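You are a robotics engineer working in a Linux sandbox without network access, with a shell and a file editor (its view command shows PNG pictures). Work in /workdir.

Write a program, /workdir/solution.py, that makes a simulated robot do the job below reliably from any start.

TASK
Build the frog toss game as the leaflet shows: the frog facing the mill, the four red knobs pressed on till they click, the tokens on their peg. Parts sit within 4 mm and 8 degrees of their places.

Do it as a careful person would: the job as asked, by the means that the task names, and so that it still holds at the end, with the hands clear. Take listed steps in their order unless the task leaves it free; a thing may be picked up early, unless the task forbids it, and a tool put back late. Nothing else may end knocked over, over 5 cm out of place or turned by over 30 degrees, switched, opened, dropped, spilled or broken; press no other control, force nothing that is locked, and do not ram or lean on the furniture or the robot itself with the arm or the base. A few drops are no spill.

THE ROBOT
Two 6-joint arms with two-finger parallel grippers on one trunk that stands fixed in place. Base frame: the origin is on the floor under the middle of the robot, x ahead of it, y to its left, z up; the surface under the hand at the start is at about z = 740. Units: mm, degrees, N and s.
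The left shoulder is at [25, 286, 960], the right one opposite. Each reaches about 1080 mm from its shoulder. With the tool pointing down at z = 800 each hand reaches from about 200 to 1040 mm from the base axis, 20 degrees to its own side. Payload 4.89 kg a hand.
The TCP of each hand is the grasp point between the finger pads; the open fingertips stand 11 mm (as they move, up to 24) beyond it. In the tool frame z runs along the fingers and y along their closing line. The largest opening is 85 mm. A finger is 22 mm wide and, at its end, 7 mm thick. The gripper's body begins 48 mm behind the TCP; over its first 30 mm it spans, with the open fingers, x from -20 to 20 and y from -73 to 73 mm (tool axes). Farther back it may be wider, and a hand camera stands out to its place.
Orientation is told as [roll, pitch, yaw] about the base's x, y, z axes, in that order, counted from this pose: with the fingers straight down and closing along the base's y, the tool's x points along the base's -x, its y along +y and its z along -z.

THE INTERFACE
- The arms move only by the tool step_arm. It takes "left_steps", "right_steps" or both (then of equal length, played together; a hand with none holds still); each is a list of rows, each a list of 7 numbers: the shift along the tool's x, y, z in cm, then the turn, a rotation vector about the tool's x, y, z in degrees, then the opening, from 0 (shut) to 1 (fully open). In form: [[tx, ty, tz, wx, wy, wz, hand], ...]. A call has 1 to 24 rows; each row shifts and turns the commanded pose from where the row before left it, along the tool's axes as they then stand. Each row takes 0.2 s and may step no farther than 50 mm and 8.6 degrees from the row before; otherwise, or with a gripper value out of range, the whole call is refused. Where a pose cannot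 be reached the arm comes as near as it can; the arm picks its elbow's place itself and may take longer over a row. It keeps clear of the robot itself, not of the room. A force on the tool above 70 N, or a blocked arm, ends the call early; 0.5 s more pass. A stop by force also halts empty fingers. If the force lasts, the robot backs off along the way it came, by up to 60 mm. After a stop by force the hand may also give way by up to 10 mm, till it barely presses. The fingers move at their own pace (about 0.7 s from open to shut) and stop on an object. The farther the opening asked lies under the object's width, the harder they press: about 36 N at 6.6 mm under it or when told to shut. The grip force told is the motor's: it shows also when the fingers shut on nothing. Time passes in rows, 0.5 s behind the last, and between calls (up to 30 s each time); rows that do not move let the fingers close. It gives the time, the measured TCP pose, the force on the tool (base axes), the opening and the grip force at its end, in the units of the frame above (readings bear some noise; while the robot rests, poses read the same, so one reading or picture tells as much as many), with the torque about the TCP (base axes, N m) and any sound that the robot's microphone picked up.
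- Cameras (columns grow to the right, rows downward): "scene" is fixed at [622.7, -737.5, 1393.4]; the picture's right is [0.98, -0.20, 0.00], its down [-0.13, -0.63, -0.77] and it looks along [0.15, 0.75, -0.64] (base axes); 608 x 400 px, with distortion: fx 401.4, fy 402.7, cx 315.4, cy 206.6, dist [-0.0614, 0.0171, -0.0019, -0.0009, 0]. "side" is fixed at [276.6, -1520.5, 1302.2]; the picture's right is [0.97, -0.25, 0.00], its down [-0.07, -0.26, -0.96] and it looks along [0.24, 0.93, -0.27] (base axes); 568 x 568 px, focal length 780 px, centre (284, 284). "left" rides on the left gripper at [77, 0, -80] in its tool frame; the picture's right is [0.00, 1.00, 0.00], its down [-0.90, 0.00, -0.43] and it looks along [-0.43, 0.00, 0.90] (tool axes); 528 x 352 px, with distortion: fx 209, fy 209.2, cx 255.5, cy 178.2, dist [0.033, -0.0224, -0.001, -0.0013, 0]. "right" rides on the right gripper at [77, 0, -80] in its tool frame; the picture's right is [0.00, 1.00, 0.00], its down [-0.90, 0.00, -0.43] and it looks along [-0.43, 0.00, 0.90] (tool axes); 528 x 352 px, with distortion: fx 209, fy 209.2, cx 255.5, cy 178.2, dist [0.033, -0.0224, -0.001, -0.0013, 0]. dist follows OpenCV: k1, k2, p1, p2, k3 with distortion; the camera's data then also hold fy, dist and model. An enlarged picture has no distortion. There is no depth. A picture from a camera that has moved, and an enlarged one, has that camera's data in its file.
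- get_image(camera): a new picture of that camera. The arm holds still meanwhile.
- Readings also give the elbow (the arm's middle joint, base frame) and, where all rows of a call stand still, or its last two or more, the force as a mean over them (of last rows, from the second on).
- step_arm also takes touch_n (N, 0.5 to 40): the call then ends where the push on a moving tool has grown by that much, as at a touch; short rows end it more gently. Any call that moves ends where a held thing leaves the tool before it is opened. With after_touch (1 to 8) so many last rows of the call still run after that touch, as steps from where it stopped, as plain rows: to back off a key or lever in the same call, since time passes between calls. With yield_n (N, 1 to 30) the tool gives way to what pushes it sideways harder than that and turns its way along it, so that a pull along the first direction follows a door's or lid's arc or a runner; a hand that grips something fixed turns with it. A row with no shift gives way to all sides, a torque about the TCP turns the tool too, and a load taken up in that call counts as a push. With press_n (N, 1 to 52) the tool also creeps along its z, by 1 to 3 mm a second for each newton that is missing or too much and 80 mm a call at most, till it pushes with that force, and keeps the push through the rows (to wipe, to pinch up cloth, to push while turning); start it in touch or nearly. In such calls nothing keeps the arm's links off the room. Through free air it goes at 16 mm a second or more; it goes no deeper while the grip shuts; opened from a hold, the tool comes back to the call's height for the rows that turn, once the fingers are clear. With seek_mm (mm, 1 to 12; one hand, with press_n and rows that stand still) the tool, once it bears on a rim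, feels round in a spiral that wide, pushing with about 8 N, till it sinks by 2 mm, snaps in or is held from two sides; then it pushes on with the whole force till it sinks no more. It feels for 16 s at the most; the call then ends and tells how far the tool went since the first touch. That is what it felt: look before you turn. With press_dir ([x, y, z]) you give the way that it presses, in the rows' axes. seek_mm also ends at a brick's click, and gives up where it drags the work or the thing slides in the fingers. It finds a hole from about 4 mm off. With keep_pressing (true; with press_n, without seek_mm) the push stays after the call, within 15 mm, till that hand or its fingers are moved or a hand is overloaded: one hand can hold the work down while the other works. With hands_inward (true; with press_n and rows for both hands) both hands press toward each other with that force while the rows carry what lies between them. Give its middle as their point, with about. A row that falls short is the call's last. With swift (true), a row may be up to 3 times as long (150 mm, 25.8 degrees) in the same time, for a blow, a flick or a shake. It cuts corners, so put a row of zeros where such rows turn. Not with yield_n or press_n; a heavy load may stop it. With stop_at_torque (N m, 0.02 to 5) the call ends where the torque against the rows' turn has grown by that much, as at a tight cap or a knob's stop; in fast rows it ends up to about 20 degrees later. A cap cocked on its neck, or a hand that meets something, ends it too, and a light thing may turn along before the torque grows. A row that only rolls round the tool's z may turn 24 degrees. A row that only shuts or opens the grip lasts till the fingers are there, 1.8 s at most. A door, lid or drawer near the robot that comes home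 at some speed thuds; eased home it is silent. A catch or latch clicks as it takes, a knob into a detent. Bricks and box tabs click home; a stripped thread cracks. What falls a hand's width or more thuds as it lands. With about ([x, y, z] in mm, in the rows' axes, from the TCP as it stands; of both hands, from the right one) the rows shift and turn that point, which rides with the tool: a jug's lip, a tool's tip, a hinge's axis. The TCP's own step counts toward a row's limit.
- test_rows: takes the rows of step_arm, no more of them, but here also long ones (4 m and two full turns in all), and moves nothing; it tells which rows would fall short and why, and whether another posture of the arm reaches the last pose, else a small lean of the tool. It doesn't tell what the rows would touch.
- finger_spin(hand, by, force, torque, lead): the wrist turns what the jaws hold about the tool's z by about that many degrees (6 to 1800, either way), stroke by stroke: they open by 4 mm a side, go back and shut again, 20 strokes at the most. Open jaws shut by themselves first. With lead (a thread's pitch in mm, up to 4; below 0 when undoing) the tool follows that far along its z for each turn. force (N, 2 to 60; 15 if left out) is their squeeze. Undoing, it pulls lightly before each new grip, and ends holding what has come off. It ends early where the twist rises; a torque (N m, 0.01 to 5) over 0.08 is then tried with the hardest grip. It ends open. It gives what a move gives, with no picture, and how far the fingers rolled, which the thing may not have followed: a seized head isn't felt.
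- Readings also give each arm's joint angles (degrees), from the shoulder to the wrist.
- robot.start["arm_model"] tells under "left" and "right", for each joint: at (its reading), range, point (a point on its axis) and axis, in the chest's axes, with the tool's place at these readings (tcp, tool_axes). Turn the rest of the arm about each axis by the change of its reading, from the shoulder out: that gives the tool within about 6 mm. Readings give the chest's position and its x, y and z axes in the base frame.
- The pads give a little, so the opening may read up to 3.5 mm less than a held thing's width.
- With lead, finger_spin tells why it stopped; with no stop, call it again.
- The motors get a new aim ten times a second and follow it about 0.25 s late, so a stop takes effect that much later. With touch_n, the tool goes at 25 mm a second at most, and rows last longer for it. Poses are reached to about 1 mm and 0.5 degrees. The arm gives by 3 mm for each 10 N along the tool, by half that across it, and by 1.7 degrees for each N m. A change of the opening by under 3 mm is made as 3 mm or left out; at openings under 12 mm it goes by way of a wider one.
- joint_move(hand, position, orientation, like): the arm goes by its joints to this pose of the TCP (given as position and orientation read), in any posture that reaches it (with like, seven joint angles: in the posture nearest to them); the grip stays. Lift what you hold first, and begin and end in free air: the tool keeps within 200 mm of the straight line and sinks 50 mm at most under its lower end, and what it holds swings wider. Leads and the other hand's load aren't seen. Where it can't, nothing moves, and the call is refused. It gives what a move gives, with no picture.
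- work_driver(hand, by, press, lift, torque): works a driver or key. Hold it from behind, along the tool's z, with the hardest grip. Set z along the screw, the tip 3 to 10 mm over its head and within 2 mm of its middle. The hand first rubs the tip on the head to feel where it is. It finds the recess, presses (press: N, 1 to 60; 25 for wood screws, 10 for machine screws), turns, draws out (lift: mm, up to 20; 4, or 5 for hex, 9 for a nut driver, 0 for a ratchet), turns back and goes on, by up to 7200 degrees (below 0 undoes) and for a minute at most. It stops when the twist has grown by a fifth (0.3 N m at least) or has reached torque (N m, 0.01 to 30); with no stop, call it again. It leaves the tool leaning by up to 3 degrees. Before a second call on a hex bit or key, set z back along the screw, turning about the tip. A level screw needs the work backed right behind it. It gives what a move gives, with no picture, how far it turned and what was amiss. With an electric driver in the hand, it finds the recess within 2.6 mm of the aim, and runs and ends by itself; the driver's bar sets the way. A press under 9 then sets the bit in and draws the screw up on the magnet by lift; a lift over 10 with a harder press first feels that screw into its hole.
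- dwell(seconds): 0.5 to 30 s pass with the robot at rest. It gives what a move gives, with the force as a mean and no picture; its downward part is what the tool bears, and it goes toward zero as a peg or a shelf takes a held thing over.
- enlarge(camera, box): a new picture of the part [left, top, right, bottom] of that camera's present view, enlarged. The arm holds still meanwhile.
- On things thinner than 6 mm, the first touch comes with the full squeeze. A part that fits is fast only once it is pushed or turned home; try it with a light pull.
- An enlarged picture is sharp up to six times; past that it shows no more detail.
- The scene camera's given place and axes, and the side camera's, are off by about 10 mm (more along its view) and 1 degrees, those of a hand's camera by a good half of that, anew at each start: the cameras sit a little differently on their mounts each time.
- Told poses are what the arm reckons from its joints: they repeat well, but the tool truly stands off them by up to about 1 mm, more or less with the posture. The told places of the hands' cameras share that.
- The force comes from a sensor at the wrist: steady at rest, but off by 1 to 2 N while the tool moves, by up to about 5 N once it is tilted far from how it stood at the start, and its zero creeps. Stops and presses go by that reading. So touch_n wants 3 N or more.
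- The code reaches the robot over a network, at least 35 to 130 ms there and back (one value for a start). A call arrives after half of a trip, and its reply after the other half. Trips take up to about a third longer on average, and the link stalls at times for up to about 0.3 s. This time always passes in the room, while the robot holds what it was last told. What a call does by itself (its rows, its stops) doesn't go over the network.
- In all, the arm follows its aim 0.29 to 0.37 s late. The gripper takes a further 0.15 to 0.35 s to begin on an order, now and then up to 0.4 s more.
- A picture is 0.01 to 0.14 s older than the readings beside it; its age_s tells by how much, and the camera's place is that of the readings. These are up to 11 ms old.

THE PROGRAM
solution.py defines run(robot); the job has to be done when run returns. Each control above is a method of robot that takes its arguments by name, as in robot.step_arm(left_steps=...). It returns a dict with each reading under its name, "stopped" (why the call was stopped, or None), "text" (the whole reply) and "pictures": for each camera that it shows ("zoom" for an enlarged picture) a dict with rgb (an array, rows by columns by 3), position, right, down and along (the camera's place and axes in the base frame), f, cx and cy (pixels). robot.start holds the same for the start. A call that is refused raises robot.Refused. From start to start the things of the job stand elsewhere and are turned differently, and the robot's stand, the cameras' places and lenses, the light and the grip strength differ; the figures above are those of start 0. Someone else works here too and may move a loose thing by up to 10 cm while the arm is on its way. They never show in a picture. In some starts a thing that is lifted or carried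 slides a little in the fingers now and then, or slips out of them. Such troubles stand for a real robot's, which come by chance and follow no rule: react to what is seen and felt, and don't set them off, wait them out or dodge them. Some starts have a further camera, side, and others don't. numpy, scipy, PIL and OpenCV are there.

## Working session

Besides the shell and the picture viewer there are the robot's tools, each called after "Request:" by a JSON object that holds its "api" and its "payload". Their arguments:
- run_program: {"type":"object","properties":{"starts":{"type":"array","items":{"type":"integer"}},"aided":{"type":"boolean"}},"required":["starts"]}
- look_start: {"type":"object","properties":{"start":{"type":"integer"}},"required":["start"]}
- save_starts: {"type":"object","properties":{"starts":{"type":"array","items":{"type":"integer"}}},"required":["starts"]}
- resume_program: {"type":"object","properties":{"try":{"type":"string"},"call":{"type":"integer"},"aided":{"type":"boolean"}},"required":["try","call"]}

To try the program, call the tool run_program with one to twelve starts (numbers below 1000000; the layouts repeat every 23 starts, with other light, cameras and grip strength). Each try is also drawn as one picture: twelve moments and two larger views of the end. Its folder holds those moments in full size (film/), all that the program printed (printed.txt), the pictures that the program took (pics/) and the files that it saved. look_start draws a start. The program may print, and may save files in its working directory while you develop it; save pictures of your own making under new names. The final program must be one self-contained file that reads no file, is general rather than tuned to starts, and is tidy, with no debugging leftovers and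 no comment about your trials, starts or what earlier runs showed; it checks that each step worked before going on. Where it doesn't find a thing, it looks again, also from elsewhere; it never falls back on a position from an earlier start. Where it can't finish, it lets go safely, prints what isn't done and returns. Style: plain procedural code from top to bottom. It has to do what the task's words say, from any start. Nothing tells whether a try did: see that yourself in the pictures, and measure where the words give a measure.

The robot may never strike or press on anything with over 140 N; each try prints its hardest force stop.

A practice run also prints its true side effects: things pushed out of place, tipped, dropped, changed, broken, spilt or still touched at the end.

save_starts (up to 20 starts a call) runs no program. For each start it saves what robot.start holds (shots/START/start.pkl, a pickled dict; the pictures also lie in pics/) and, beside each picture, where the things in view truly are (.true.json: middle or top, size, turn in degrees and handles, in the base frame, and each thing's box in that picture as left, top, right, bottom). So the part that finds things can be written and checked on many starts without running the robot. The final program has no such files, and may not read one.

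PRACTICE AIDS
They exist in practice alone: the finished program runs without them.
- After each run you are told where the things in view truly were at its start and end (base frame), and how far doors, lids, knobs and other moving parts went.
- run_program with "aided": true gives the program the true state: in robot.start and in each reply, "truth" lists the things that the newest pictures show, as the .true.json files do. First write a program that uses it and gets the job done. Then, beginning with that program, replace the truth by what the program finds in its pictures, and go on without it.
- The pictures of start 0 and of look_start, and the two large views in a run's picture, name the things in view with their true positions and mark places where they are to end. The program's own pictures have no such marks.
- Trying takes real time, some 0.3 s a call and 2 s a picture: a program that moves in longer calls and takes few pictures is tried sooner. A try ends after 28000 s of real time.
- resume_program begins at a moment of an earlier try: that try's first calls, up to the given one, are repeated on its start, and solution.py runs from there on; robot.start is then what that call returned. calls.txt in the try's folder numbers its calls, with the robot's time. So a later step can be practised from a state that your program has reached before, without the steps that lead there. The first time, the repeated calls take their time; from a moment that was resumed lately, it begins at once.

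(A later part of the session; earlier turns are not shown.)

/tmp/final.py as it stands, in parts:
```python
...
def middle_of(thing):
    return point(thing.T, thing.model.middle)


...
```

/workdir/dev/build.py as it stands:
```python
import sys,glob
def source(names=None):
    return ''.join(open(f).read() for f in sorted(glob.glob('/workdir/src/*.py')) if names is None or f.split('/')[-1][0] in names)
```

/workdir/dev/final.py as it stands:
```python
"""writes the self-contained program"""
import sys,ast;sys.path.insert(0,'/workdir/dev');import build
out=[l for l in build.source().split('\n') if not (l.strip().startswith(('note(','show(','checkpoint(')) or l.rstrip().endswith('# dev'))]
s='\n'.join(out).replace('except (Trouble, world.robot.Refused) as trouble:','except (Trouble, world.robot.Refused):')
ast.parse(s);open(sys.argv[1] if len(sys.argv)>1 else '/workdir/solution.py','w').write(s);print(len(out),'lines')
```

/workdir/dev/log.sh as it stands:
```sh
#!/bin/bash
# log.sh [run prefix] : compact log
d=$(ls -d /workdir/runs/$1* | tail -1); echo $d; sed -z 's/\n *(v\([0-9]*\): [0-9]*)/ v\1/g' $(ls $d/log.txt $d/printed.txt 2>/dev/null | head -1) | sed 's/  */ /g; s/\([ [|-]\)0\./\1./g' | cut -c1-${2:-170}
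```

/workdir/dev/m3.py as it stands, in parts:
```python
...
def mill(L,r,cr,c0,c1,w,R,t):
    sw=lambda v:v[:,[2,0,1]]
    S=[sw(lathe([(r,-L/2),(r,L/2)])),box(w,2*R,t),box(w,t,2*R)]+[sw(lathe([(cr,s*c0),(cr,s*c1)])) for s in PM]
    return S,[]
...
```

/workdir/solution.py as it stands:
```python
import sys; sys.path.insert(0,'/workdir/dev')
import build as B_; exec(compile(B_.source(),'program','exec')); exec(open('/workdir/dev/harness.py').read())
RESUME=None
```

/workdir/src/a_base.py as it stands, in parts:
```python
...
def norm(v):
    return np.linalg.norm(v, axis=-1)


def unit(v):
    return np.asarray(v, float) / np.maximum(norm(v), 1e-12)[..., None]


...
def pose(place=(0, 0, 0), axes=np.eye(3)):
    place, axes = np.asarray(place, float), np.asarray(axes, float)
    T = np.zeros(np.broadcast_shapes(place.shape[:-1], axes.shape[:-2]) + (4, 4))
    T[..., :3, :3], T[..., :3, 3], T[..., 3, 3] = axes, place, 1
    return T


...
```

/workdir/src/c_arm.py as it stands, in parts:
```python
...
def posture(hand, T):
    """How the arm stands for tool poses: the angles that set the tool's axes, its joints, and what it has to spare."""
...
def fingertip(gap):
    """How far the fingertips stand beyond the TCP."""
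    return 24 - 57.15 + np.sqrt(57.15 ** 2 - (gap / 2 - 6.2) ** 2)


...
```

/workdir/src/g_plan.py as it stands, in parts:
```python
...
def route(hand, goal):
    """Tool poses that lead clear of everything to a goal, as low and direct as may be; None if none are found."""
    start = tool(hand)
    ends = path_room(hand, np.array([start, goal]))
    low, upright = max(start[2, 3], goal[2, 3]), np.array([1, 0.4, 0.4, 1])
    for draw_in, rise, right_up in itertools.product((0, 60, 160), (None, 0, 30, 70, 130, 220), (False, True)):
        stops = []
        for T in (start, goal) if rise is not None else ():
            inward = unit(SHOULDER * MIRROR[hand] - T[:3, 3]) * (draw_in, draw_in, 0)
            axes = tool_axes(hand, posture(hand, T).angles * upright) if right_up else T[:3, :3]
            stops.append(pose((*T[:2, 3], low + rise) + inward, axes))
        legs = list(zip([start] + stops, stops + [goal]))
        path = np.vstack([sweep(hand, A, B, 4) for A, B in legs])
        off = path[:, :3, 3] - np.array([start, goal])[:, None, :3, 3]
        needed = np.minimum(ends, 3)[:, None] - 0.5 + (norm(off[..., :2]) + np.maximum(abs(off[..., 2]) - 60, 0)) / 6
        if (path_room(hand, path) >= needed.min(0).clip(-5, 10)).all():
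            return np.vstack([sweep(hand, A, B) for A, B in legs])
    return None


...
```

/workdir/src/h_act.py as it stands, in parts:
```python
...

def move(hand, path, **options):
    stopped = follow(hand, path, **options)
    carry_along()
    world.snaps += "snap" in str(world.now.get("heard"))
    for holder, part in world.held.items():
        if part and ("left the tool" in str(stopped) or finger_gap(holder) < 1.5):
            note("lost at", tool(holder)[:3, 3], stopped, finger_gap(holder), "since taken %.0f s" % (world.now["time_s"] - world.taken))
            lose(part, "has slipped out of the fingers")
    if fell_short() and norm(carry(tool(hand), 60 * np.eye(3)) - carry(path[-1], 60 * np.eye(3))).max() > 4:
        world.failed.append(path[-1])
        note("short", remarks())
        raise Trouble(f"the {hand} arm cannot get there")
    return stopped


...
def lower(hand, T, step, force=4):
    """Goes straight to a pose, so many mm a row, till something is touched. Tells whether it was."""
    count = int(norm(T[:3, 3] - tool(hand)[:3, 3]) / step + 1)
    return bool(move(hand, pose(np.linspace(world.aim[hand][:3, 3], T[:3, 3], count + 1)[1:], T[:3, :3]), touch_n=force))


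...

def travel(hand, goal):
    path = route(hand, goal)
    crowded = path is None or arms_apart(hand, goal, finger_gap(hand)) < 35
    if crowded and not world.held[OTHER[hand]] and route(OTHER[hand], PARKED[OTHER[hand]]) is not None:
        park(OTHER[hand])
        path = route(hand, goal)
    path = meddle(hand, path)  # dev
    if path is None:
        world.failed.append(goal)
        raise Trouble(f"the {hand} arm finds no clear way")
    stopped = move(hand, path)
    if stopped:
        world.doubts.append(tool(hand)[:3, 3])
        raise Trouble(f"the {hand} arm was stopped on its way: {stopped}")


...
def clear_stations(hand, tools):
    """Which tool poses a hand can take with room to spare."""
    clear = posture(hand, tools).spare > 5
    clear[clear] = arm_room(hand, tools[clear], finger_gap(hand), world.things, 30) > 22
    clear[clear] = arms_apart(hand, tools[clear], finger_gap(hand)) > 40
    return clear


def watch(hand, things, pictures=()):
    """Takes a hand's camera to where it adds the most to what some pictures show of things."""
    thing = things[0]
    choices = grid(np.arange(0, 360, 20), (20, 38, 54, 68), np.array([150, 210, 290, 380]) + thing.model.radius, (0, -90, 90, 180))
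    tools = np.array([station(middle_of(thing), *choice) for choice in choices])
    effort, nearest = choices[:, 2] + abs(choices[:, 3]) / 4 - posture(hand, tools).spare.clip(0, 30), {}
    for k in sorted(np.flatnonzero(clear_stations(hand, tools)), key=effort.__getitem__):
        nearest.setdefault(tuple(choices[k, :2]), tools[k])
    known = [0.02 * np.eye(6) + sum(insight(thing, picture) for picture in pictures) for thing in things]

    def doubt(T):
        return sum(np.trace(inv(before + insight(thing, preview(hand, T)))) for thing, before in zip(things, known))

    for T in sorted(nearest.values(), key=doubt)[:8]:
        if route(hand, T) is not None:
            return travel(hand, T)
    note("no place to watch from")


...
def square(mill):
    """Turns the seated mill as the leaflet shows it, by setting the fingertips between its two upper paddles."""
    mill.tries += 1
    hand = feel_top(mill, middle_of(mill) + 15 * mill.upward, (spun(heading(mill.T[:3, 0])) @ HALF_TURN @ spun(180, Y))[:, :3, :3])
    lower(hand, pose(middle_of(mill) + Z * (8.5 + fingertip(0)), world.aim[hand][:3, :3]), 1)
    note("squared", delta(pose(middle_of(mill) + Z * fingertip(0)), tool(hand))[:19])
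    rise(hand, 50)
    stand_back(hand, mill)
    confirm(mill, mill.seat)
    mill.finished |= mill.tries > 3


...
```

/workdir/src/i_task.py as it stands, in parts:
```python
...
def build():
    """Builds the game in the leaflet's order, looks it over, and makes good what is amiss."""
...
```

Request:
{"api": "run_program", "payload": {"starts": [80,81,82,83,84,85]}}

```text
start 80: the program ran to its end; ended at 1464 s after 1153 calls; force stops 0; side effects: none; picture: runs/031_start80/film.png
truly, at the start (base frame, mm): green game cabinet middle [761.0, 211.0, 776.0], turned -90.0 degrees; long divider middle [992.0, 454.0, 767.0], turned -64.0 degrees; short divider middle [953.0, 435.0, 767.0], turned -64.0 degrees; cream game deck middle [689.0, 496.0, 763.0], turned -75.0 degrees; green back board middle [877.0, -95.0, 790.0], turned -91.0 degrees; brass frog middle [999.0, -87.0, 758.0], turned -167.0 degrees; black mill post middle [897.0, 153.0, 762.0], turned -112.0 degrees; blue bridge middle [679.0, -294.0, 768.0], turned 113.0 degrees; black mill post middle [621.0, 268.0, 762.0], turned -36.0 degrees; blue bridge middle [823.0, -287.0, 768.0], turned 55.0 degrees; red paddle mill middle [694.0, -173.0, 770.0], turned -4.0 degrees; brass token middle [617.0, -13.0, 769.0], turned -91.0 degrees; brass token middle [615.0, -88.0, 769.0], turned -91.0 degrees; brass token middle [613.0, -163.0, 769.0], turned -91.0 degrees; red corner knob middle [661.0, 38.0, 765.0], turned -146.0 degrees; red corner knob middle [857.0, 78.0, 753.0], turned 89.0 degrees
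truly, at the end (base frame, mm): green game cabinet middle [762.0, 211.0, 776.0], turned -90.0 degrees; long divider middle [762.0, 212.0, 767.0], turned -90.0 degrees; short divider middle [763.0, 212.0, 767.0], turned 0.0 degrees; cream game deck middle [761.0, 211.0, 813.0], turned -90.0 degrees; green back board middle [849.0, 211.0, 836.0], turned -91.0 degrees; brass frog middle [799.0, 211.0, 835.0], turned -91.0 degrees; black mill post middle [738.0, 248.0, 813.0], turned -91.0 degrees; blue bridge middle [755.0, 131.0, 819.0], turned 90.0 degrees; black mill post middle [737.0, 174.0, 813.0], turned -92.0 degrees; blue bridge middle [756.0, 292.0, 819.0], turned 89.0 degrees; red paddle mill middle [737.0, 211.0, 828.0], turned -90.0 degrees; brass token middle [686.0, 212.0, 816.0], turned 30.0 degrees; brass token middle [686.0, 212.0, 823.0], turned -15.0 degrees; brass token middle [686.0, 211.0, 809.0], turned -36.0 degrees; red corner knob middle [853.0, 321.0, 815.0], turned 119.0 degrees; red corner knob middle [851.0, 101.0, 815.0], turned -20.0 degrees
Setback: the right arm cannot get there.
Setback: the right arm cannot get there.
The game is built.
calls 1153 cpu 224 mem 471 2 troubles: 149 the right arm cannot get there; 162 the right arm cannot get there

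start 81: the program ran to its end; ended at 1135 s after 993 calls; force stops 0; side effects: none; picture: runs/031_start81/film.png
truly, at the start (base frame, mm): green game cabinet middle [656.0, 267.0, 776.0], turned 178.0 degrees; long divider middle [843.0, 502.0, 767.0], turned -84.0 degrees; short divider middle [799.0, 497.0, 767.0], turned -84.0 degrees; cream game deck middle [636.0, 571.0, 763.0], turned -82.0 degrees; green back board middle [835.0, -55.0, 790.0], turned -90.0 degrees; brass frog middle [908.0, 38.0, 767.0], turned 41.0 degrees; black mill post middle [909.0, 274.0, 762.0], turned -37.0 degrees; blue bridge middle [522.0, 9.0, 768.0], turned 54.0 degrees; black mill post middle [773.0, 132.0, 762.0], turned 52.0 degrees; blue bridge middle [660.0, -271.0, 768.0], turned -69.0 degrees; red paddle mill middle [653.0, 5.0, 770.0], turned 174.0 degrees; brass token middle [573.0, 20.0, 769.0], turned -90.0 degrees; brass token middle [573.0, -55.0, 769.0], turned -90.0 degrees; brass token middle [573.0, -130.0, 769.0], turned -90.0 degrees; red corner knob middle [875.0, 219.0, 753.0], turned -66.0 degrees; red corner knob middle [877.0, 141.0, 753.0], turned -13.0 degrees
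truly, at the end (base frame, mm): green game cabinet middle [656.0, 267.0, 776.0], turned 178.0 degrees; long divider middle [656.0, 267.0, 767.0], turned -2.0 degrees; short divider middle [656.0, 267.0, 767.0], turned -92.0 degrees; cream game deck middle [656.0, 267.0, 813.0], turned 178.0 degrees; green back board middle [653.0, 179.0, 836.0], turned 178.0 degrees; brass frog middle [655.0, 229.0, 835.0], turned 178.0 degrees; black mill post middle [694.0, 289.0, 813.0], turned -3.0 degrees; blue bridge middle [737.0, 270.0, 819.0], turned 178.0 degrees; black mill post middle [620.0, 292.0, 813.0], turned -3.0 degrees; blue bridge middle [576.0, 276.0, 819.0], turned 178.0 degrees; red paddle mill middle [657.0, 290.0, 828.0], turned 178.0 degrees; brass token middle [659.0, 341.0, 823.0], turned 28.0 degrees; brass token middle [659.0, 342.0, 816.0], turned -152.0 degrees; brass token middle [659.0, 342.0, 809.0], turned 133.0 degrees; red corner knob middle [769.0, 352.0, 815.0], turned 54.0 degrees; red corner knob middle [763.0, 173.0, 815.0], turned -52.0 degrees
The game is built.
calls 993 cpu 178 mem 471 0 troubles:

start 82: the program ran to its end; ended at 2091 s after 2119 calls; force stops 0; side effects: sapo post1 on the floor; picture: runs/031_start82/film.png
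truly, at the start (base frame, mm): green game cabinet middle [741.0, 214.0, 776.0], turned 175.0 degrees; long divider middle [936.0, 443.0, 767.0], turned -91.0 degrees; short divider middle [892.0, 444.0, 767.0], turned -91.0 degrees; cream game deck middle [653.0, 567.0, 763.0], turned -94.0 degrees; green back board middle [835.0, -155.0, 790.0], turned -90.0 degrees; brass frog middle [670.0, 72.0, 758.0], turned 54.0 degrees; black mill post middle [546.0, 134.0, 762.0], turned -157.0 degrees; blue bridge middle [670.0, -355.0, 768.0], turned -63.0 degrees; black mill post middle [784.0, 9.0, 746.0], turned 133.0 degrees; blue bridge middle [772.0, 59.0, 768.0], turned 131.0 degrees; red paddle mill middle [905.0, -165.0, 754.0], turned -110.0 degrees; brass token middle [573.0, -80.0, 769.0], turned -90.0 degrees; brass token middle [573.0, -155.0, 769.0], turned -90.0 degrees; brass token middle [573.0, -230.0, 769.0], turned -90.0 degrees; red corner knob middle [895.0, -7.0, 753.0], turned -70.0 degrees; red corner knob middle [667.0, -313.0, 749.0], turned -115.0 degrees
truly, at the end (base frame, mm): green game cabinet middle [741.0, 216.0, 776.0], turned 175.0 degrees; long divider middle [741.0, 216.0, 767.0], turned 175.0 degrees; short divider middle [741.0, 215.0, 767.0], turned -95.0 degrees; cream game deck middle [741.0, 215.0, 813.0], turned 175.0 degrees; green back board middle [733.0, 128.0, 836.0], turned 176.0 degrees; brass frog middle [738.0, 178.0, 835.0], turned 176.0 degrees; black mill post middle [588.0, 25.0, 8.0], turned 148.0 degrees; blue bridge middle [662.0, 228.0, 819.0], turned 176.0 degrees; black mill post middle [706.0, 242.0, 813.0], turned -5.0 degrees; blue bridge middle [821.0, 215.0, 819.0], turned -5.0 degrees; red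 paddle mill middle [905.0, -165.0, 754.0], turned -110.0 degrees; brass token middle [746.0, 290.0, 816.0], turned -156.0 degrees; brass token middle [747.0, 290.0, 809.0], turned -125.0 degrees; brass token middle [747.0, 290.0, 823.0], turned 158.0 degrees; red corner knob middle [843.0, 117.0, 815.0], turned -67.0 degrees; red corner knob middle [624.0, 135.0, 815.0], turned -91.0 degrees
Setback: the right arm cannot get there.
Setback: the right arm cannot get there.
Setback: the post has slipped out of the fingers.
Setback: the post lies where no hand can take it.
Setback: the post lies where no hand can take it.
Not done: post, mill
calls 2119 cpu 346 mem 471 5 troubles: 431 the right arm cannot get there; 443 the right arm cannot get there; 801 the post has slipped out of the fingers; 1720 the post lies where no hand can take it; 1764 the post lies where no hand can take it

start 83: the program ran to its end; ended at 1293 s after 1111 calls; force stops 0; side effects: none; picture: runs/031_start83/film.png
truly, at the start (base frame, mm): green game cabinet middle [722.0, 64.0, 776.0], turned -118.0 degrees; long divider middle [912.0, 358.0, 767.0], turned -84.0 degrees; short divider middle [869.0, 353.0, 767.0], turned -84.0 degrees; cream game deck middle [701.0, 390.0, 763.0], turned -93.0 degrees; green back board middle [865.0, -241.0, 790.0], turned -89.0 degrees; brass frog middle [1073.0, -189.0, 767.0], turned -54.0 degrees; black mill post middle [940.0, 69.0, 762.0], turned 175.0 degrees; blue bridge middle [904.0, -39.0, 768.0], turned -90.0 degrees; black mill post middle [952.0, -182.0, 762.0], turned -79.0 degrees; blue bridge middle [738.0, -472.0, 768.0], turned 68.0 degrees; red paddle mill middle [725.0, -191.0, 770.0], turned 63.0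 degrees; brass token middle [602.0, -171.0, 769.0], turned -89.0 degrees; brass token middle [603.0, -246.0, 769.0], turned -89.0 degrees; brass token middle [605.0, -321.0, 769.0], turned -89.0 degrees; red corner knob middle [796.0, -457.0, 753.0], turned -74.0 degrees; red corner knob middle [849.0, -365.0, 765.0], turned 70.0 degrees
truly, at the end (base frame, mm): green game cabinet middle [722.0, 64.0, 776.0], turned -118.0 degrees; long divider middle [722.0, 64.0, 767.0], turned 62.0 degrees; short divider middle [722.0, 64.0, 767.0], turned 152.0 degrees; cream game deck middle [723.0, 64.0, 813.0], turned -118.0 degrees; green back board middle [801.0, 23.0, 836.0], turned -118.0 degrees; brass frog middle [757.0, 46.0, 835.0], turned -118.0 degrees; black mill post middle [684.0, 42.0, 813.0], turned -118.0 degrees; blue bridge middle [755.0, 138.0, 819.0], turned -118.0 degrees; black mill post middle [719.0, 108.0, 813.0], turned -118.0 degrees; blue bridge middle [681.0, -4.0, 819.0], turned 62.0 degrees; red paddle mill middle [701.0, 75.0, 828.0], turned -118.0 degrees; brass token middle [656.0, 99.0, 816.0], turned -26.0 degrees; brass token middle [657.0, 99.0, 809.0], turned -59.0 degrees; brass token middle [656.0, 99.0, 823.0], turned 166.0 degrees; red corner knob middle [591.0, 9.0, 815.0], turned 5.0 degrees; red corner knob middle [694.0, 203.0, 815.0], turned -136.0 degrees
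Setback: the deck is not where it was.
Setback: the right arm finds no clear way.
Setback: the right arm finds no clear way.
The game is built.
calls 1111 cpu 204 mem 470 3 troubles: 231 the deck is not where it was; 1012 the right arm finds no clear way; 1012 the right arm finds no clear way

start 84: the program ran to its end; ended at 1292 s after 1091 calls; force stops 0; side effects: none; picture: runs/031_start84/film.png
truly, at the start (base frame, mm): green game cabinet middle [780.0, 157.0, 776.0], turned -82.0 degrees; long divider middle [950.0, 449.0, 767.0], turned -107.0 degrees; short divider middle [908.0, 462.0, 767.0], turned -107.0 degrees; cream game deck middle [702.0, 492.0, 763.0], turned -88.0 degrees; green back board middle [885.0, -155.0, 790.0], turned -90.0 degrees; brass frog middle [619.0, 95.0, 767.0], turned -21.0 degrees; black mill post middle [838.0, 10.0, 746.0], turned 90.0 degrees; blue bridge middle [626.0, -338.0, 768.0], turned -27.0 degrees; black mill post middle [923.0, 25.0, 762.0], turned 75.0 degrees; blue bridge middle [822.0, -365.0, 768.0], turned 112.0 degrees; red paddle mill middle [724.0, -2.0, 754.0], turned -1.0 degrees; brass token middle [623.0, -80.0, 769.0], turned -90.0 degrees; brass token middle [623.0, -155.0, 769.0], turned -90.0 degrees; brass token middle [623.0, -230.0, 769.0], turned -90.0 degrees; red corner knob middle [961.0, -133.0, 753.0], turned -91.0 degrees; red corner knob middle [610.0, 182.0, 753.0], turned -164.0 degrees
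truly, at the end (base frame, mm): green game cabinet middle [780.0, 156.0, 776.0], turned -82.0 degrees; long divider middle [780.0, 156.0, 767.0], turned 98.0 degrees; short divider middle [780.0, 157.0, 767.0], turned -172.0 degrees; cream game deck middle [781.0, 156.0, 813.0], turned -82.0 degrees; green back board middle [868.0, 168.0, 836.0], turned -82.0 degrees; brass frog middle [819.0, 162.0, 835.0], turned -82.0 degrees; black mill post middle [763.0, 116.0, 813.0], turned 98.0 degrees; blue bridge middle [764.0, 234.0, 819.0], turned 98.0 degrees; black mill post middle [752.0, 189.0, 813.0], turned 98.0 degrees; blue bridge middle [787.0, 76.0, 819.0], turned -82.0 degrees; red paddle mill middle [758.0, 152.0, 828.0], turned -82.0 degrees; brass token middle [706.0, 146.0, 816.0], turned -142.0 degrees; brass token middle [707.0, 145.0, 809.0], turned -53.0 degrees; brass token middle [707.0, 145.0, 823.0], turned -36.0 degrees; red corner knob middle [885.0, 60.0, 815.0], turned -12.0 degrees; red corner knob middle [676.0, 252.0, 815.0], turned 175.0 degrees
Setback: the bridge has slipped out of the fingers.
The game is built.
calls 1091 cpu 183 mem 472 1 troubles: 952 the bridge has slipped out of the fingers

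start 85: the program ran to its end; ended at 1252 s after 1040 calls; force stops 0; side effects: none; picture: runs/031_start85/film.png
truly, at the start (base frame, mm): green game cabinet middle [764.0, 122.0, 776.0], turned 159.0 degrees; long divider middle [984.0, 407.0, 767.0], turned -76.0 degrees; short divider middle [941.0, 397.0, 767.0], turned -76.0 degrees; cream game deck middle [743.0, 428.0, 763.0], turned -5.0 degrees; green back board middle [935.0, -205.0, 790.0], turned -90.0 degrees; brass frog middle [863.0, -205.0, 771.0], turned -90.0 degrees; black mill post middle [943.0, 43.0, 762.0], turned 129.0 degrees; blue bridge middle [781.0, -412.0, 768.0], turned 58.0 degrees; black mill post middle [902.0, -377.0, 762.0], turned 37.0 degrees; blue bridge middle [1059.0, -183.0, 768.0], turned 132.0 degrees; red paddle mill middle [1006.0, -274.0, 754.0], turned 117.0 degrees; brass token middle [673.0, -130.0, 769.0], turned -90.0 degrees; brass token middle [673.0, -205.0, 769.0], turned -90.0 degrees; brass token middle [673.0, -280.0, 769.0], turned -90.0 degrees; red corner knob middle [1004.0, -160.0, 753.0], turned -48.0 degrees; red corner knob middle [865.0, -139.0, 765.0], turned -168.0 degrees
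truly, at the end (base frame, mm): green game cabinet middle [764.0, 121.0, 776.0], turned 159.0 degrees; long divider middle [765.0, 121.0, 767.0], turned 159.0 degrees; short divider middle [764.0, 121.0, 767.0], turned -111.0 degrees; cream game deck middle [765.0, 122.0, 813.0], turned 159.0 degrees; green back board middle [734.0, 40.0, 836.0], turned 159.0 degrees; brass frog middle [751.0, 87.0, 835.0], turned 159.0 degrees; black mill post middle [808.0, 131.0, 813.0], turned -21.0 degrees; blue bridge middle [692.0, 156.0, 819.0], turned -21.0 degrees; black mill post middle [739.0, 157.0, 813.0], turned 159.0 degrees; blue bridge middle [842.0, 99.0, 819.0], turned 159.0 degrees; red paddle mill middle [774.0, 145.0, 828.0], turned 159.0 degrees; brass token middle [791.0, 191.0, 809.0], turned 145.0 degrees; brass token middle [792.0, 192.0, 816.0], turned 145.0 degrees; brass token middle [791.0, 192.0, 823.0], turned 159.0 degrees; red corner knob middle [629.0, 77.0, 815.0], turned 109.0 degrees; red corner knob middle [835.0, -2.0, 815.0], turned -103.0 degrees
The game is built.
calls 1040 cpu 133 mem 471 0 troubles:
```

```bash
cd /workdir; dev/log.sh 031_start82 200 | grep -v '^---' | grep -n -B7 -A3 "TROUBLE" | cut -c1-260 | head -90
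```

```text
58- 398 look [.77 .83] [ .06 -.03 -1.34 |-.31 -1.21 .07] [-1.43 1.50 .00 | .00 .00 .23] v31
59- 398 foot [.6 .7] [1.9, -.9, -.2]
60- 401 SET knob .95 [ .57 .13 .49 | .20 -.27 .92] [.7 .5] v32
61- 401 PLAN knob left seat cost 2.1 width 19 tilts 16 15 [895. -7. 753.]
62- 413 hover knob left found .91 [ .14 -.18 .36 | .01 1.77 .42] open 42.6 v33
63- 418 shut gap 18.9 of 18.6 [-.23 -.17 -.45 |-.25 -.04 .03] [.2, .1, .0]
64- 431 short right hand out of reach, approached as far as the arm can: row 23 (row 23: the arm would meet the robot's body; short by 12.0 mm and 2.0 degrees)
65: 431 TROUBLE the right arm cannot get there
66- 443 short right hand out of reach, approached as far as the arm can: row 23 (row 23: the arm would meet the robot's body; short by 9.0 mm and 2.0 degrees)
67: 443 TROUBLE the right arm cannot get there
68- 467 put down [-.25 .87 .49 |-.07 -.12 .03]
69- 470 PLAN knob left seat cost 1.5 width 19 tilts 0 0 [610. 30. 752.]
70- 477 hover knob left found .90 [-.15 .50 .27 | .37 .73 -2.93] open 37.6 v34
--
125- 778 foot [.8 .1] [1.4, -2.6, 2.1]
126- 783 SET back board .97 [ .39 -.28 -.14 |-.03 -.09 .14] [ .7 -. ] v58
127- 783 PLAN post left seat cost 1.3 width 16 tilts 0 0 [546. 135. 762.]
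128- 792 hover post left found .89 [ .87 -.01 -.32 | .54 -.55 .36] open 40.0 v59
129- 798 shut gap 16.0 of 16.0 [ .25 .66 .01 | .29 -.04 .07] [.2, .1, .7]
130- SOUND 677 heard: thud, thud
131- 801 lost at [617.6 166. 929.1] stopped in row 5 (left hand): the held thing left the tool; the commanded pose is now the measured one .0 since taken 3 s
132: 801 TROUBLE the post has slipped out of the fingers
133- SOUND 678 heard: thud
134- 844 borne frog .49
135- 844 stock missing ['post'] v60
--
199- 1464 foot [ .4 -.1] [.9, .1, 2.5]
200- 1469 SET token .75 [ .23 .37 -.32 | .71 -1.18 -.19] [ .5 -.3] v95
201- 1508 stock missing ['post'] v96
202- 1580 stock missing ['post'] v97
203- 1646 stock missing ['post'] v98
204- 1720 borne post .41
205- 1720 stock post[818. 210. 799.] t127 m0.74 missing [] v99
206: 1720 TROUBLE the post lies where no hand can take it
207- 1764 borne post .42
208- 1764 stock post[665. 225. 801.] t128 m0.77 missing [] v100
209: 1764 TROUBLE the post lies where no hand can take it
210- 1815 stock missing ['post'] v101
211- 1884 stock missing ['post'] v102
212- 1956 stock missing ['post'] v103
```

```bash
cd /workdir; for s in 80 83 84; do dev/log.sh 031_start$s 200 | grep -v '^---' | grep -B5 -A3 "TROUBLE" | cut -c1-260 | head -40; done; grep -h "SET mill\|squared" runs/031*/log.txt; grep -h "short" runs/031_start8[02]/log.txt | grep -v divider | cut -c1-600
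```

```text
 125 put down [ .01 .35 -.28 | .10 .10 -.20]
 128 PLAN long divider left seat cost 2.3 width 6 tilts 15 15 [993. 454. 767.]
 133 hover long divider left found .94 [ .10 .05 .44 | 1.31 .45 .08] open 30.0 v3
 139 shut gap 6.0 of 6.0 [ .03 -.13 -1.01 | .14 -.04 -.15] [.4, -.4, .0]
 149 short right hand out of reach, approached as far as the arm can: row 23 (row 23: the arm would meet the robot's body; short by 10.0 mm and 2.0 degrees)
 149 TROUBLE the right arm cannot get there
 162 short right hand out of reach, approached as far as the arm can: row 23 (row 23: the arm would meet the robot's body; short by 9.0 mm and 1.0 degrees)
 162 TROUBLE the right arm cannot get there
 176 put down [ .67 -.27 .32 | .17 -.10 .20]
 179 PLAN long divider left seat cost 1.3 width 6 tilts 0 0 [683. -20. 775.]
 181 hover long divider left found .97 [-.53 -2.06 1.12 |-.17 -.20 .25] open 30.0 v4
 203 foot [.5 1.6] [1.4, -2.8, .5]
 208 SET short divider .79 [ .18 .39 .23 |-.11 .54 .04] [.4 .4] v13
 208 PLAN deck left seat cost 2.3 width 44 tilts 0 0 [700. 390. 763.]
 218 hover deck left found .14 [ .11 -.85 .32 | .35 -.68 -.12] open 68.0 v14
 231 hover deck left found .18 [-.39 -.43 .68 |-.19 -.27 -.00] open 68.0 v15
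 231 TROUBLE the deck is not where it was
 273 stock deck[713. 470. 763.] t0 m1.00 missing [] v16
 273 PLAN deck left seat cost 2.3 width 44 tilts 0 0 [713. 470. 763.]
 284 hover deck left found .83 [ .34 -.06 -.15 |-.10 .13 -.01] open 68.0 v17
--
 983 foot [.4 . ] [.3, .3, 2.3]
 987 SET bridge .92 [-.24 .20 -.20 | .00 .06 -.24] [ .4 -.2] v83
 987 PLAN bridge right seat cost 2.1 width 14 tilts 15 15 [904. -40. 768.]
 1004 hover bridge right found .95 [ .28 -.65 .52 | 1.36 -.08 .06] open 38.0 v84
 1010 shut gap 14.0 of 14.0 [-.24 -.22 .32 | .26 .15 .16] [.3, .3, .2]
 1012 TROUBLE the right arm finds no clear way
 1012 TROUBLE the right arm finds no clear way
 1024 put down [ .26 .05 1.14 | .26 .15 -.10]
 1028 PLAN bridge left seat cost 1.9 width 14 tilts 15 15 [ 734. -253. 784.]
 1038 hover bridge left found .94 [ .09 .80 -.09 |-.82 -.34 -.20] open 38.0 v85
 929 SET mill .81 [ .05 .64 .75 |-.38 -.20 .12] [.7 .9] v73
 929 PLAN bridge right seat cost 1.4 width 14 tilts 0 0 [ 822. -365. 768.]
 944 hover bridge right found .93 [-.35 .09 .19 | .92 .41 .07] open 38.0 v74
 950 shut gap 14.0 of 14.0 [ .44 1.03 -.33 |-.27 -.08 .21] [-.5, 1.1, .1]
 952 lost at [ 818.8 -308.4 876.8] stopped in row 5 (right hand): the held thing left the tool; the commanded pose is now the measured one .0 since taken 3 s
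 952 TROUBLE the bridge has slipped out of the fingers
 993 stock bridge[ 822. -345. 768.] t0 m1.27 missing [] v75
 993 PLAN bridge right seat cost 1.4 width 14 tilts 0 0 [ 822. -345. 768.]
 1002 hover bridge right found .93 [ .08 -.02 .12 | .76 .01 -.04] open 38.0 v76
 1102 SET mill 0.74 [ 0.03 -0.42  0.80 |14.21 -0.15  0.06] [0.4 0.9]
 1111 squared [-0.35  0.04  9.06 
 1125 SET mill 0.72 [-0.16 -0.44  0.68 |14.73 -0.03  0.26] [0.6 0.7]
 1135 squared [-0.30 -0.37  8.36 
 1140 SET mill 0.73 [-0.21 -0.42  0.66 |14.72 -0.02  0.26] [0.6 0.7]
 1151 squared [-0.33 -0.37  8.56 
 1156 SET mill 0.74 [-0.21 -0.38  0.65 |14.72 -0.02  0.26] [0.6 0.7]
  791 SET mill 0.65 [ 0.33  0.20  0.61 |-3.63 -0.17 -0.15] [0.4 0.7]
  890 SET mill 0.72 [ 0.30 -0.44  0.75 |14.17  0.15  0.19] [0.6 0.8]
  899 squared [ 0.70  0.29  8.88 
  906 SET mill 0.72 [ 0.29 -0.41  0.88 |14.35  0.22  0.34] [0.7 1. ]
  915 squared [-0.37  0.35  8.48 
  921 SET mill 0.69 [ 0.31 -0.37  0.87 |14.42  0.16  0.32] [0.7 0.9]
  930 squared [-0.37  0.24  8.18 
  936 SET mill 0.70 [ 0.26 -0.43  0.89 |14.36  0.17  0.31] [0.7 1. ]
  929 SET mill 0.81 [ 0.05  0.64  0.75 |-0.38 -0.20  0.12] [0.7 0.9]
  869 SET mill 0.83 [ 0.02  0.37  0.81 |-14.54  0.03  0.08] [0.4 0.8]
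  885 squared [ 0.39  0.69  8.63 
  893 SET mill 0.73 [-0.09 -0.25  0.82 | 1.07 -0.32  0.19] [0.4 1. ]
  149 short right hand out of reach, approached as far as the arm can: row 23 (row 23: the arm would meet the robot's body; short by 10.0 mm and 2.0 degrees)
  162 short right hand out of reach, approached as far as the arm can: row 23 (row 23: the arm would meet the robot's body; short by 9.0 mm and 1.0 degrees)
  431 short right hand out of reach, approached as far as the arm can: row 23 (row 23: the arm would meet the robot's body; short by 12.0 mm and 2.0 degrees)
  443 short right hand out of reach, approached as far as the arm can: row 23 (row 23: the arm would meet the robot's body; short by 9.0 mm and 2.0 degrees)
```

```bash
cd /workdir; python - <<'E'
def sub(p,a,b):
    s=open(p).read();assert s.count(a)==1,(p,a,s.count(a));open(p,'w').write(s.replace(a,b))
h='src/h_act.py'
sub(h,'''def move(hand, path, **options):
''','''def move(hand, path, within=4, **options):
    """Follows a path, sees to it that nothing held is lost and that the tool gets within so many mm. Tells why it stopped early."""
''')
sub(h,"60 * np.eye(3))).max() > 4:","60 * np.eye(3))).max() > within:")
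sub(h,"def travel(hand, goal):","def travel(hand, goal, within=4):")
sub(h,"    stopped = move(hand, path)\n","    stopped = move(hand, path, within)\n")
sub(h,"            return travel(hand, T)\n","            return travel(hand, T, 40)\n")
sub(h,"                travel(hand, goal)\n                pictures +=","                travel(hand, goal, 200)\n                pictures +=")
sub(h,'''    clear = posture(hand, tools).spare > 5
''','''    clear = posture(hand, tools).spare > 5
    for other in world.failed:
        clear &= norm(tools[:, :3, 3] - other[:3, 3]) > 40
''')
sub(h,'''    """Turns the seated mill as the leaflet shows it, by setting the fingertips between its two upper paddles."""
''','''    """Turns the seated mill back to how the leaflet shows it, and a shade beyond, with the fingertips between its upper paddles."""
''')
sub(h,'''    lower(hand, pose(middle_of(mill) + Z * (8.5 + fingertip(0)), world.aim[hand][:3, :3]), 1)
''','''    beyond = -1.3 * unit(mill.upward * (1, 1, 0))
    lower(hand, pose(middle_of(mill) + beyond + Z * (8.5 + fingertip(0)), world.aim[hand][:3, :3]), 1)
''')
sub('src/g_plan.py',"(None, 0, 30, 70, 130, 220)","(None, 0, 15, 30, 50, 75, 130, 220)")
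E
grep -n "stopped" runs/031_start80/calls.txt | head -3; python - <<'E'
import sys;sys.path.insert(0,'/workdir/dev')
import build;compile(build.source(),'p','exec');print('ok')
E
ls -la --time-style=full-iso runs/031_start8[0-5]/film.png
```

```text
ok
-rw-r--r-- 1 agent agent 1957375 1970-01-01 00:00:00.000000000 +0000 runs/031_start80/film.png
-rw-r--r-- 1 agent agent 2038636 1970-01-01 00:00:00.000000000 +0000 runs/031_start81/film.png
-rw-r--r-- 1 agent agent 1936960 1970-01-01 00:00:00.000000000 +0000 runs/031_start82/film.png
-rw-r--r-- 1 agent agent 1938332 1970-01-01 00:00:00.000000000 +0000 runs/031_start83/film.png
-rw-r--r-- 1 agent agent 2022365 1970-01-01 00:00:00.000000000 +0000 runs/031_start84/film.png
-rw-r--r-- 1 agent agent 1907656 1970-01-01 00:00:00.000000000 +0000 runs/031_start85/film.png
```

```bash
cd /workdir; python dev/final.py; python -c "
import runpy;g=runpy.run_path('solution.py');print('loads', 'run' in g)"; grep -n "note(\|show(\|checkpoint\|RESUME\|meddle\|delta(\|remarks" solution.py | head; mkdir -p bak/src_g; cp src/*.py bak/src_g/; cp solution.py bak/final_032.py
```

```text
2227 lines
loads True
```

Request:
{"api": "run_program", "payload": {"starts": [86,87,88,89,90,91]}}

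```text
start 86: the program ran to its end; ended at 1339 s after 1068 calls; force stops 0; side effects: none; picture: runs/032_start86/film.png
truly, at the start (base frame, mm): green game cabinet middle [740.0, 188.0, 776.0], turned -2.0 degrees; long divider middle [850.0, 550.0, 767.0], turned -79.0 degrees; short divider middle [807.0, 541.0, 767.0], turned -79.0 degrees; cream game deck middle [635.0, 525.0, 763.0], turned 3.0 degrees; green back board middle [835.0, -105.0, 790.0], turned -90.0 degrees; brass frog middle [980.0, -151.0, 767.0], turned -42.0 degrees; black mill post middle [779.0, -277.0, 748.0], turned -4.0 degrees; blue bridge middle [536.0, 82.0, 768.0], turned 68.0 degrees; black mill post middle [919.0, -72.0, 762.0], turned 68.0 degrees; blue bridge middle [609.0, 59.0, 747.0], turned 1.0 degrees; red paddle mill middle [512.0, -197.0, 754.0], turned 85.0 degrees; brass token middle [573.0, -30.0, 769.0], turned -90.0 degrees; brass token middle [573.0, -105.0, 769.0], turned -90.0 degrees; brass token middle [573.0, -180.0, 769.0], turned -90.0 degrees; red corner knob middle [513.0, 37.0, 753.0], turned 122.0 degrees; red corner knob middle [615.0, -300.0, 749.0], turned -4.0 degrees
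truly, at the end (base frame, mm): green game cabinet middle [741.0, 188.0, 776.0], turned -2.0 degrees; long divider middle [741.0, 188.0, 767.0], turned -2.0 degrees; short divider middle [741.0, 188.0, 767.0], turned 88.0 degrees; cream game deck middle [741.0, 188.0, 813.0], turned 179.0 degrees; green back board middle [739.0, 100.0, 836.0], turned 179.0 degrees; brass frog middle [740.0, 150.0, 835.0], turned 179.0 degrees; black mill post middle [778.0, 211.0, 813.0], turned -2.0 degrees; blue bridge middle [821.0, 192.0, 819.0], turned 178.0 degrees; black mill post middle [704.0, 213.0, 813.0], turned -1.0 degrees; blue bridge middle [661.0, 196.0, 819.0], turned -1.0 degrees; red paddle mill middle [741.0, 212.0, 828.0], turned 178.0 degrees; brass token middle [742.0, 263.0, 816.0], turned 28.0 degrees; brass token middle [743.0, 263.0, 823.0], turned -140.0 degrees; brass token middle [743.0, 263.0, 809.0], turned 118.0 degrees; red corner knob middle [853.0, 275.0, 815.0], turned 150.0 degrees; red corner knob middle [633.0, 281.0, 815.0], turned -171.0 degrees
Setback: the right arm cannot get there.
The game is built.

start 87: the program ran to its end; ended at 1757 s after 1598 calls; force stops 0; side effects: none; picture: runs/032_start87/film.png
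truly, at the start (base frame, mm): green game cabinet middle [671.0, 134.0, 776.0], turned 165.0 degrees; long divider middle [883.0, 489.0, 767.0], turned -81.0 degrees; short divider middle [840.0, 483.0, 767.0], turned -81.0 degrees; cream game deck middle [638.0, 419.0, 763.0], turned 77.0 degrees; green back board middle [835.0, -155.0, 790.0], turned -90.0 degrees; brass frog middle [666.0, -342.0, 767.0], turned 24.0 degrees; black mill post middle [512.0, -199.0, 762.0], turned 54.0 degrees; blue bridge middle [965.0, -139.0, 768.0], turned -102.0 degrees; black mill post middle [524.0, -139.0, 762.0], turned 11.0 degrees; blue bridge middle [913.0, -323.0, 768.0], turned -77.0 degrees; red paddle mill middle [734.0, -80.0, 770.0], turned 66.0 degrees; brass token middle [573.0, -80.0, 769.0], turned -90.0 degrees; brass token middle [573.0, -155.0, 769.0], turned -90.0 degrees; brass token middle [573.0, -230.0, 769.0], turned -90.0 degrees; red corner knob middle [788.0, -204.0, 765.0], turned -92.0 degrees; red corner knob middle [597.0, -30.0, 765.0], turned 146.0 degrees
truly, at the end (base frame, mm): green game cabinet middle [674.0, 136.0, 776.0], turned 162.0 degrees; long divider middle [674.0, 136.0, 767.0], turned -18.0 degrees; short divider middle [674.0, 136.0, 767.0], turned -108.0 degrees; cream game deck middle [674.0, 136.0, 813.0], turned 162.0 degrees; green back board middle [647.0, 53.0, 836.0], turned 162.0 degrees; brass frog middle [662.0, 101.0, 835.0], turned 162.0 degrees; black mill post middle [646.0, 171.0, 813.0], turned 162.0 degrees; blue bridge middle [752.0, 117.0, 819.0], turned -18.0 degrees; black mill post middle [716.0, 147.0, 813.0], turned 163.0 degrees; blue bridge middle [600.0, 167.0, 819.0], turned -18.0 degrees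; red paddle mill middle [682.0, 159.0, 828.0], turned -18.0 degrees; brass token middle [697.0, 207.0, 823.0], turned 27.0 degrees; brass token middle [697.0, 208.0, 809.0], turned 174.0 degrees; brass token middle [697.0, 208.0, 816.0], turned 175.0 degrees; red corner knob middle [807.0, 187.0, 815.0], turned 38.0 degrees; red corner knob middle [541.0, 85.0, 815.0], turned 103.0 degrees
Setback: the knob has slipped out of the fingers.
Setback: the frog has slipped out of the fingers.
Setback: the bridge has slipped out of the fingers.
The game is built.

start 88: the program ran to its end; ended at 1310 s after 1088 calls; force stops 0; side effects: none; picture: runs/032_start88/film.png
truly, at the start (base frame, mm): green game cabinet middle [659.0, 233.0, 776.0], turned -15.0 degrees; long divider middle [896.0, 472.0, 767.0], turned -96.0 degrees; short divider middle [852.0, 477.0, 767.0], turned -96.0 degrees; cream game deck middle [666.0, 594.0, 763.0], turned -94.0 degrees; green back board middle [835.0, -55.0, 790.0], turned -90.0 degrees; brass frog middle [763.0, -55.0, 771.0], turned -90.0 degrees; black mill post middle [505.0, -72.0, 762.0], turned 42.0 degrees; blue bridge middle [884.0, 237.0, 768.0], turned -117.0 degrees; black mill post middle [566.0, -241.0, 762.0], turned -3.0 degrees; blue bridge middle [796.0, -251.0, 768.0], turned 141.0 degrees; red paddle mill middle [651.0, -228.0, 754.0], turned -170.0 degrees; brass token middle [573.0, 20.0, 769.0], turned -90.0 degrees; brass token middle [573.0, -55.0, 769.0], turned -90.0 degrees; brass token middle [573.0, -130.0, 769.0], turned -90.0 degrees; red corner knob middle [672.0, -145.0, 765.0], turned -146.0 degrees; red corner knob middle [735.0, -156.0, 765.0], turned 64.0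 degrees
truly, at the end (base frame, mm): green game cabinet middle [659.0, 233.0, 776.0], turned -15.0 degrees; long divider middle [660.0, 233.0, 767.0], turned 165.0 degrees; short divider middle [660.0, 233.0, 767.0], turned -105.0 degrees; cream game deck middle [660.0, 233.0, 813.0], turned 166.0 degrees; green back board middle [638.0, 148.0, 836.0], turned 165.0 degrees; brass frog middle [651.0, 197.0, 835.0], turned 166.0 degrees; black mill post middle [702.0, 247.0, 813.0], turned 167.0 degrees; blue bridge middle [739.0, 219.0, 819.0], turned 166.0 degrees; black mill post middle [630.0, 266.0, 813.0], turned 166.0 degrees; blue bridge middle [584.0, 259.0, 819.0], turned -14.0 degrees; red paddle mill middle [666.0, 257.0, 828.0], turned 166.0 degrees; brass token middle [678.0, 306.0, 816.0], turned 166.0 degrees; brass token middle [679.0, 305.0, 823.0], turned -14.0 degrees; brass token middle [679.0, 306.0, 809.0], turned -46.0 degrees; red corner knob middle [789.0, 293.0, 815.0], turned 51.0 degrees; red corner knob middle [530.0, 174.0, 815.0], turned -22.0 degrees
Setback: the long divider has slipped out of the fingers.
The game is built.

start 89: the program ran to its end; ended at 1503 s after 1190 calls; force stops 0; side effects: none; picture: runs/032_start89/film.png
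truly, at the start (base frame, mm): green game cabinet middle [817.0, 176.0, 776.0], turned -9.0 degrees; long divider middle [978.0, 441.0, 767.0], turned -69.0 degrees; short divider middle [937.0, 425.0, 767.0], turned -69.0 degrees; cream game deck middle [740.0, 487.0, 763.0], turned -85.0 degrees; green back board middle [935.0, -155.0, 790.0], turned -90.0 degrees; brass frog middle [655.0, -327.0, 767.0], turned 57.0 degrees; black mill post middle [640.0, 110.0, 762.0], turned -81.0 degrees; blue bridge middle [982.0, 111.0, 768.0], turned 83.0 degrees; black mill post middle [975.0, 19.0, 762.0], turned 97.0 degrees; blue bridge middle [925.0, -327.0, 768.0], turned 28.0 degrees; red paddle mill middle [765.0, -342.0, 754.0], turned -127.0 degrees; brass token middle [673.0, -80.0, 769.0], turned -90.0 degrees; brass token middle [673.0, -155.0, 769.0], turned -90.0 degrees; brass token middle [673.0, -230.0, 769.0], turned -90.0 degrees; red corner knob middle [737.0, -246.0, 765.0], turned 33.0 degrees; red corner knob middle [687.0, 41.0, 753.0], turned 106.0 degrees
truly, at the end (base frame, mm): green game cabinet middle [815.0, 178.0, 776.0], turned -8.0 degrees; long divider middle [815.0, 178.0, 767.0], turned 172.0 degrees; short divider middle [815.0, 179.0, 767.0], turned 82.0 degrees; cream game deck middle [815.0, 178.0, 813.0], turned 172.0 degrees; green back board middle [803.0, 91.0, 836.0], turned 172.0 degrees; brass frog middle [810.0, 141.0, 835.0], turned 172.0 degrees; black mill post middle [855.0, 197.0, 813.0], turned -8.0 degrees; blue bridge middle [895.0, 173.0, 819.0], turned -8.0 degrees; black mill post middle [782.0, 207.0, 813.0], turned 171.0 degrees; blue bridge middle [736.0, 195.0, 819.0], turned -8.0 degrees; red paddle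 mill middle [818.0, 202.0, 828.0], turned -8.0 degrees; brass token middle [825.0, 253.0, 816.0], turned 7.0 degrees; brass token middle [825.0, 253.0, 809.0], turned 21.0 degrees; brass token middle [825.0, 253.0, 823.0], turned -174.0 degrees; red corner knob middle [912.0, 74.0, 815.0], turned -163.0 degrees; red corner knob middle [718.0, 283.0, 815.0], turned 43.0 degrees
Setback: the frog is not where it was.
Setback: the deck is not seen where it should be.
The game is built.

start 90: the program ran to its end; ended at 1364 s after 1154 calls; force stops 0; side effects: none; picture: runs/032_start90/film.png
truly, at the start (base frame, mm): green game cabinet middle [811.0, 101.0, 776.0], turned 159.0 degrees; long divider middle [911.0, 390.0, 767.0], turned -110.0 degrees; short divider middle [870.0, 405.0, 767.0], turned -110.0 degrees; cream game deck middle [704.0, 440.0, 763.0], turned 90.0 degrees; green back board middle [885.0, -205.0, 790.0], turned -90.0 degrees; brass frog middle [838.0, -387.0, 760.0], turned -10.0 degrees; black mill post middle [574.0, -202.0, 762.0], turned 131.0 degrees; blue bridge middle [617.0, 25.0, 768.0], turned 63.0 degrees; black mill post middle [568.0, -148.0, 762.0], turned 36.0 degrees; blue bridge middle [672.0, -395.0, 768.0], turned 7.0 degrees; red paddle mill middle [743.0, -361.0, 762.0], turned 77.0 degrees; brass token middle [623.0, -130.0, 769.0], turned -90.0 degrees; brass token middle [623.0, -205.0, 769.0], turned -90.0 degrees; brass token middle [623.0, -280.0, 769.0], turned -90.0 degrees; red corner knob middle [935.0, -131.0, 753.0], turned 129.0 degrees; red corner knob middle [672.0, -214.0, 765.0], turned -71.0 degrees
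truly, at the end (base frame, mm): green game cabinet middle [812.0, 101.0, 776.0], turned 159.0 degrees; long divider middle [812.0, 101.0, 767.0], turned -21.0 degrees; short divider middle [812.0, 100.0, 767.0], turned 69.0 degrees; cream game deck middle [812.0, 101.0, 813.0], turned 159.0 degrees; green back board middle [780.0, 19.0, 836.0], turned 159.0 degrees; brass frog middle [798.0, 65.0, 835.0], turned 159.0 degrees; black mill post middle [855.0, 110.0, 813.0], turned 158.0 degrees; blue bridge middle [889.0, 77.0, 819.0], turned -21.0 degrees; black mill post middle [786.0, 136.0, 813.0], turned 160.0 degrees; blue bridge middle [740.0, 135.0, 819.0], turned -21.0 degrees; red paddle mill middle [820.0, 124.0, 828.0], turned 159.0 degrees; brass token middle [839.0, 171.0, 816.0], turned 85.0 degrees; brass token middle [839.0, 171.0, 809.0], turned 126.0 degrees; brass token middle [839.0, 171.0, 823.0], turned -98.0 degrees; red corner knob middle [882.0, -23.0, 815.0], turned 82.0 degrees; red corner knob middle [947.0, 145.0, 815.0], turned -122.0 degrees
Setback: the mill has slipped out of the fingers.
Setback: the bridge has slipped out of the fingers.
The game is built.

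start 91: the program ran to its end; ended at 1507 s after 1177 calls; force stops 0; side effects: none; picture: runs/032_start91/film.png
truly, at the start (base frame, mm): green game cabinet middle [853.0, 295.0, 776.0], turned 178.0 degrees; long divider middle [952.0, 550.0, 767.0], turned -90.0 degrees; short divider middle [908.0, 550.0, 767.0], turned -90.0 degrees; cream game deck middle [769.0, 559.0, 763.0], turned -88.0 degrees; green back board middle [935.0, -55.0, 790.0], turned -90.0 degrees; brass frog middle [908.0, -261.0, 767.0], turned 68.0 degrees; black mill post middle [1032.0, 29.0, 762.0], turned 118.0 degrees; blue bridge middle [615.0, 111.0, 768.0], turned 101.0 degrees; black mill post middle [622.0, 54.0, 762.0], turned 49.0 degrees; blue bridge middle [773.0, -265.0, 747.0], turned -179.0 degrees; red paddle mill middle [778.0, -221.0, 754.0], turned 178.0 degrees; brass token middle [673.0, 20.0, 769.0], turned -90.0 degrees; brass token middle [673.0, -55.0, 769.0], turned -90.0 degrees; brass token middle [673.0, -130.0, 769.0], turned -90.0 degrees; red corner knob middle [879.0, 91.0, 749.0], turned -105.0 degrees; red corner knob middle [692.0, 219.0, 753.0], turned 53.0 degrees
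truly, at the end (base frame, mm): green game cabinet middle [853.0, 295.0, 776.0], turned 177.0 degrees; long divider middle [853.0, 296.0, 767.0], turned -3.0 degrees; short divider middle [853.0, 296.0, 767.0], turned -93.0 degrees; cream game deck middle [852.0, 295.0, 813.0], turned 177.0 degrees; green back board middle [849.0, 207.0, 836.0], turned 177.0 degrees; brass frog middle [851.0, 258.0, 835.0], turned 178.0 degrees; black mill post middle [817.0, 321.0, 813.0], turned 177.0 degrees; blue bridge middle [773.0, 305.0, 819.0], turned -3.0 degrees; black mill post middle [890.0, 317.0, 813.0], turned 178.0 degrees; blue bridge middle [933.0, 297.0, 819.0], turned -3.0 degrees; red paddle mill middle [853.0, 320.0, 828.0], turned 177.0 degrees; brass token middle [856.0, 370.0, 816.0], turned -48.0 degrees; brass token middle [856.0, 370.0, 823.0], turned -18.0 degrees; brass token middle [856.0, 370.0, 809.0], turned -20.0 degrees; red corner knob middle [959.0, 201.0, 815.0], turned -65.0 degrees; red corner knob middle [739.0, 210.0, 815.0], turned -75.0 degrees
Setback: the knob has slipped out of the fingers.
Setback: the left arm finds no clear way.
Setback: the left arm finds no clear way.
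The game is built.
```

```bash
cd /workdir; ls runs/032_start87 runs/032_start87/film; tail -5 runs/032_start87/calls.txt; ls runs/032_start87/pics | tail -4; ls runs/032_start87/pics | wc -l
```

```text
runs/032_start87:
calls.txt
film
film.png
pics
printed.txt
solution.py

runs/032_start87/film:
00_0s.png
01_43s.png
02_117s.png
03_184s.png
04_288s.png
05_399s.png
06_574s.png
07_798s.png
08_1114s.png
09_1304s.png
10_1529s.png
11_1757s.png
1594 1751.1 s enlarge
1595 1751.2 s enlarge
1596 1751.2 s enlarge
1597 1751.3 s enlarge
1598 1756.8 s step_arm
990_zoom.json
990_zoom.png
994_zoom.json
994_zoom.png
2102
```

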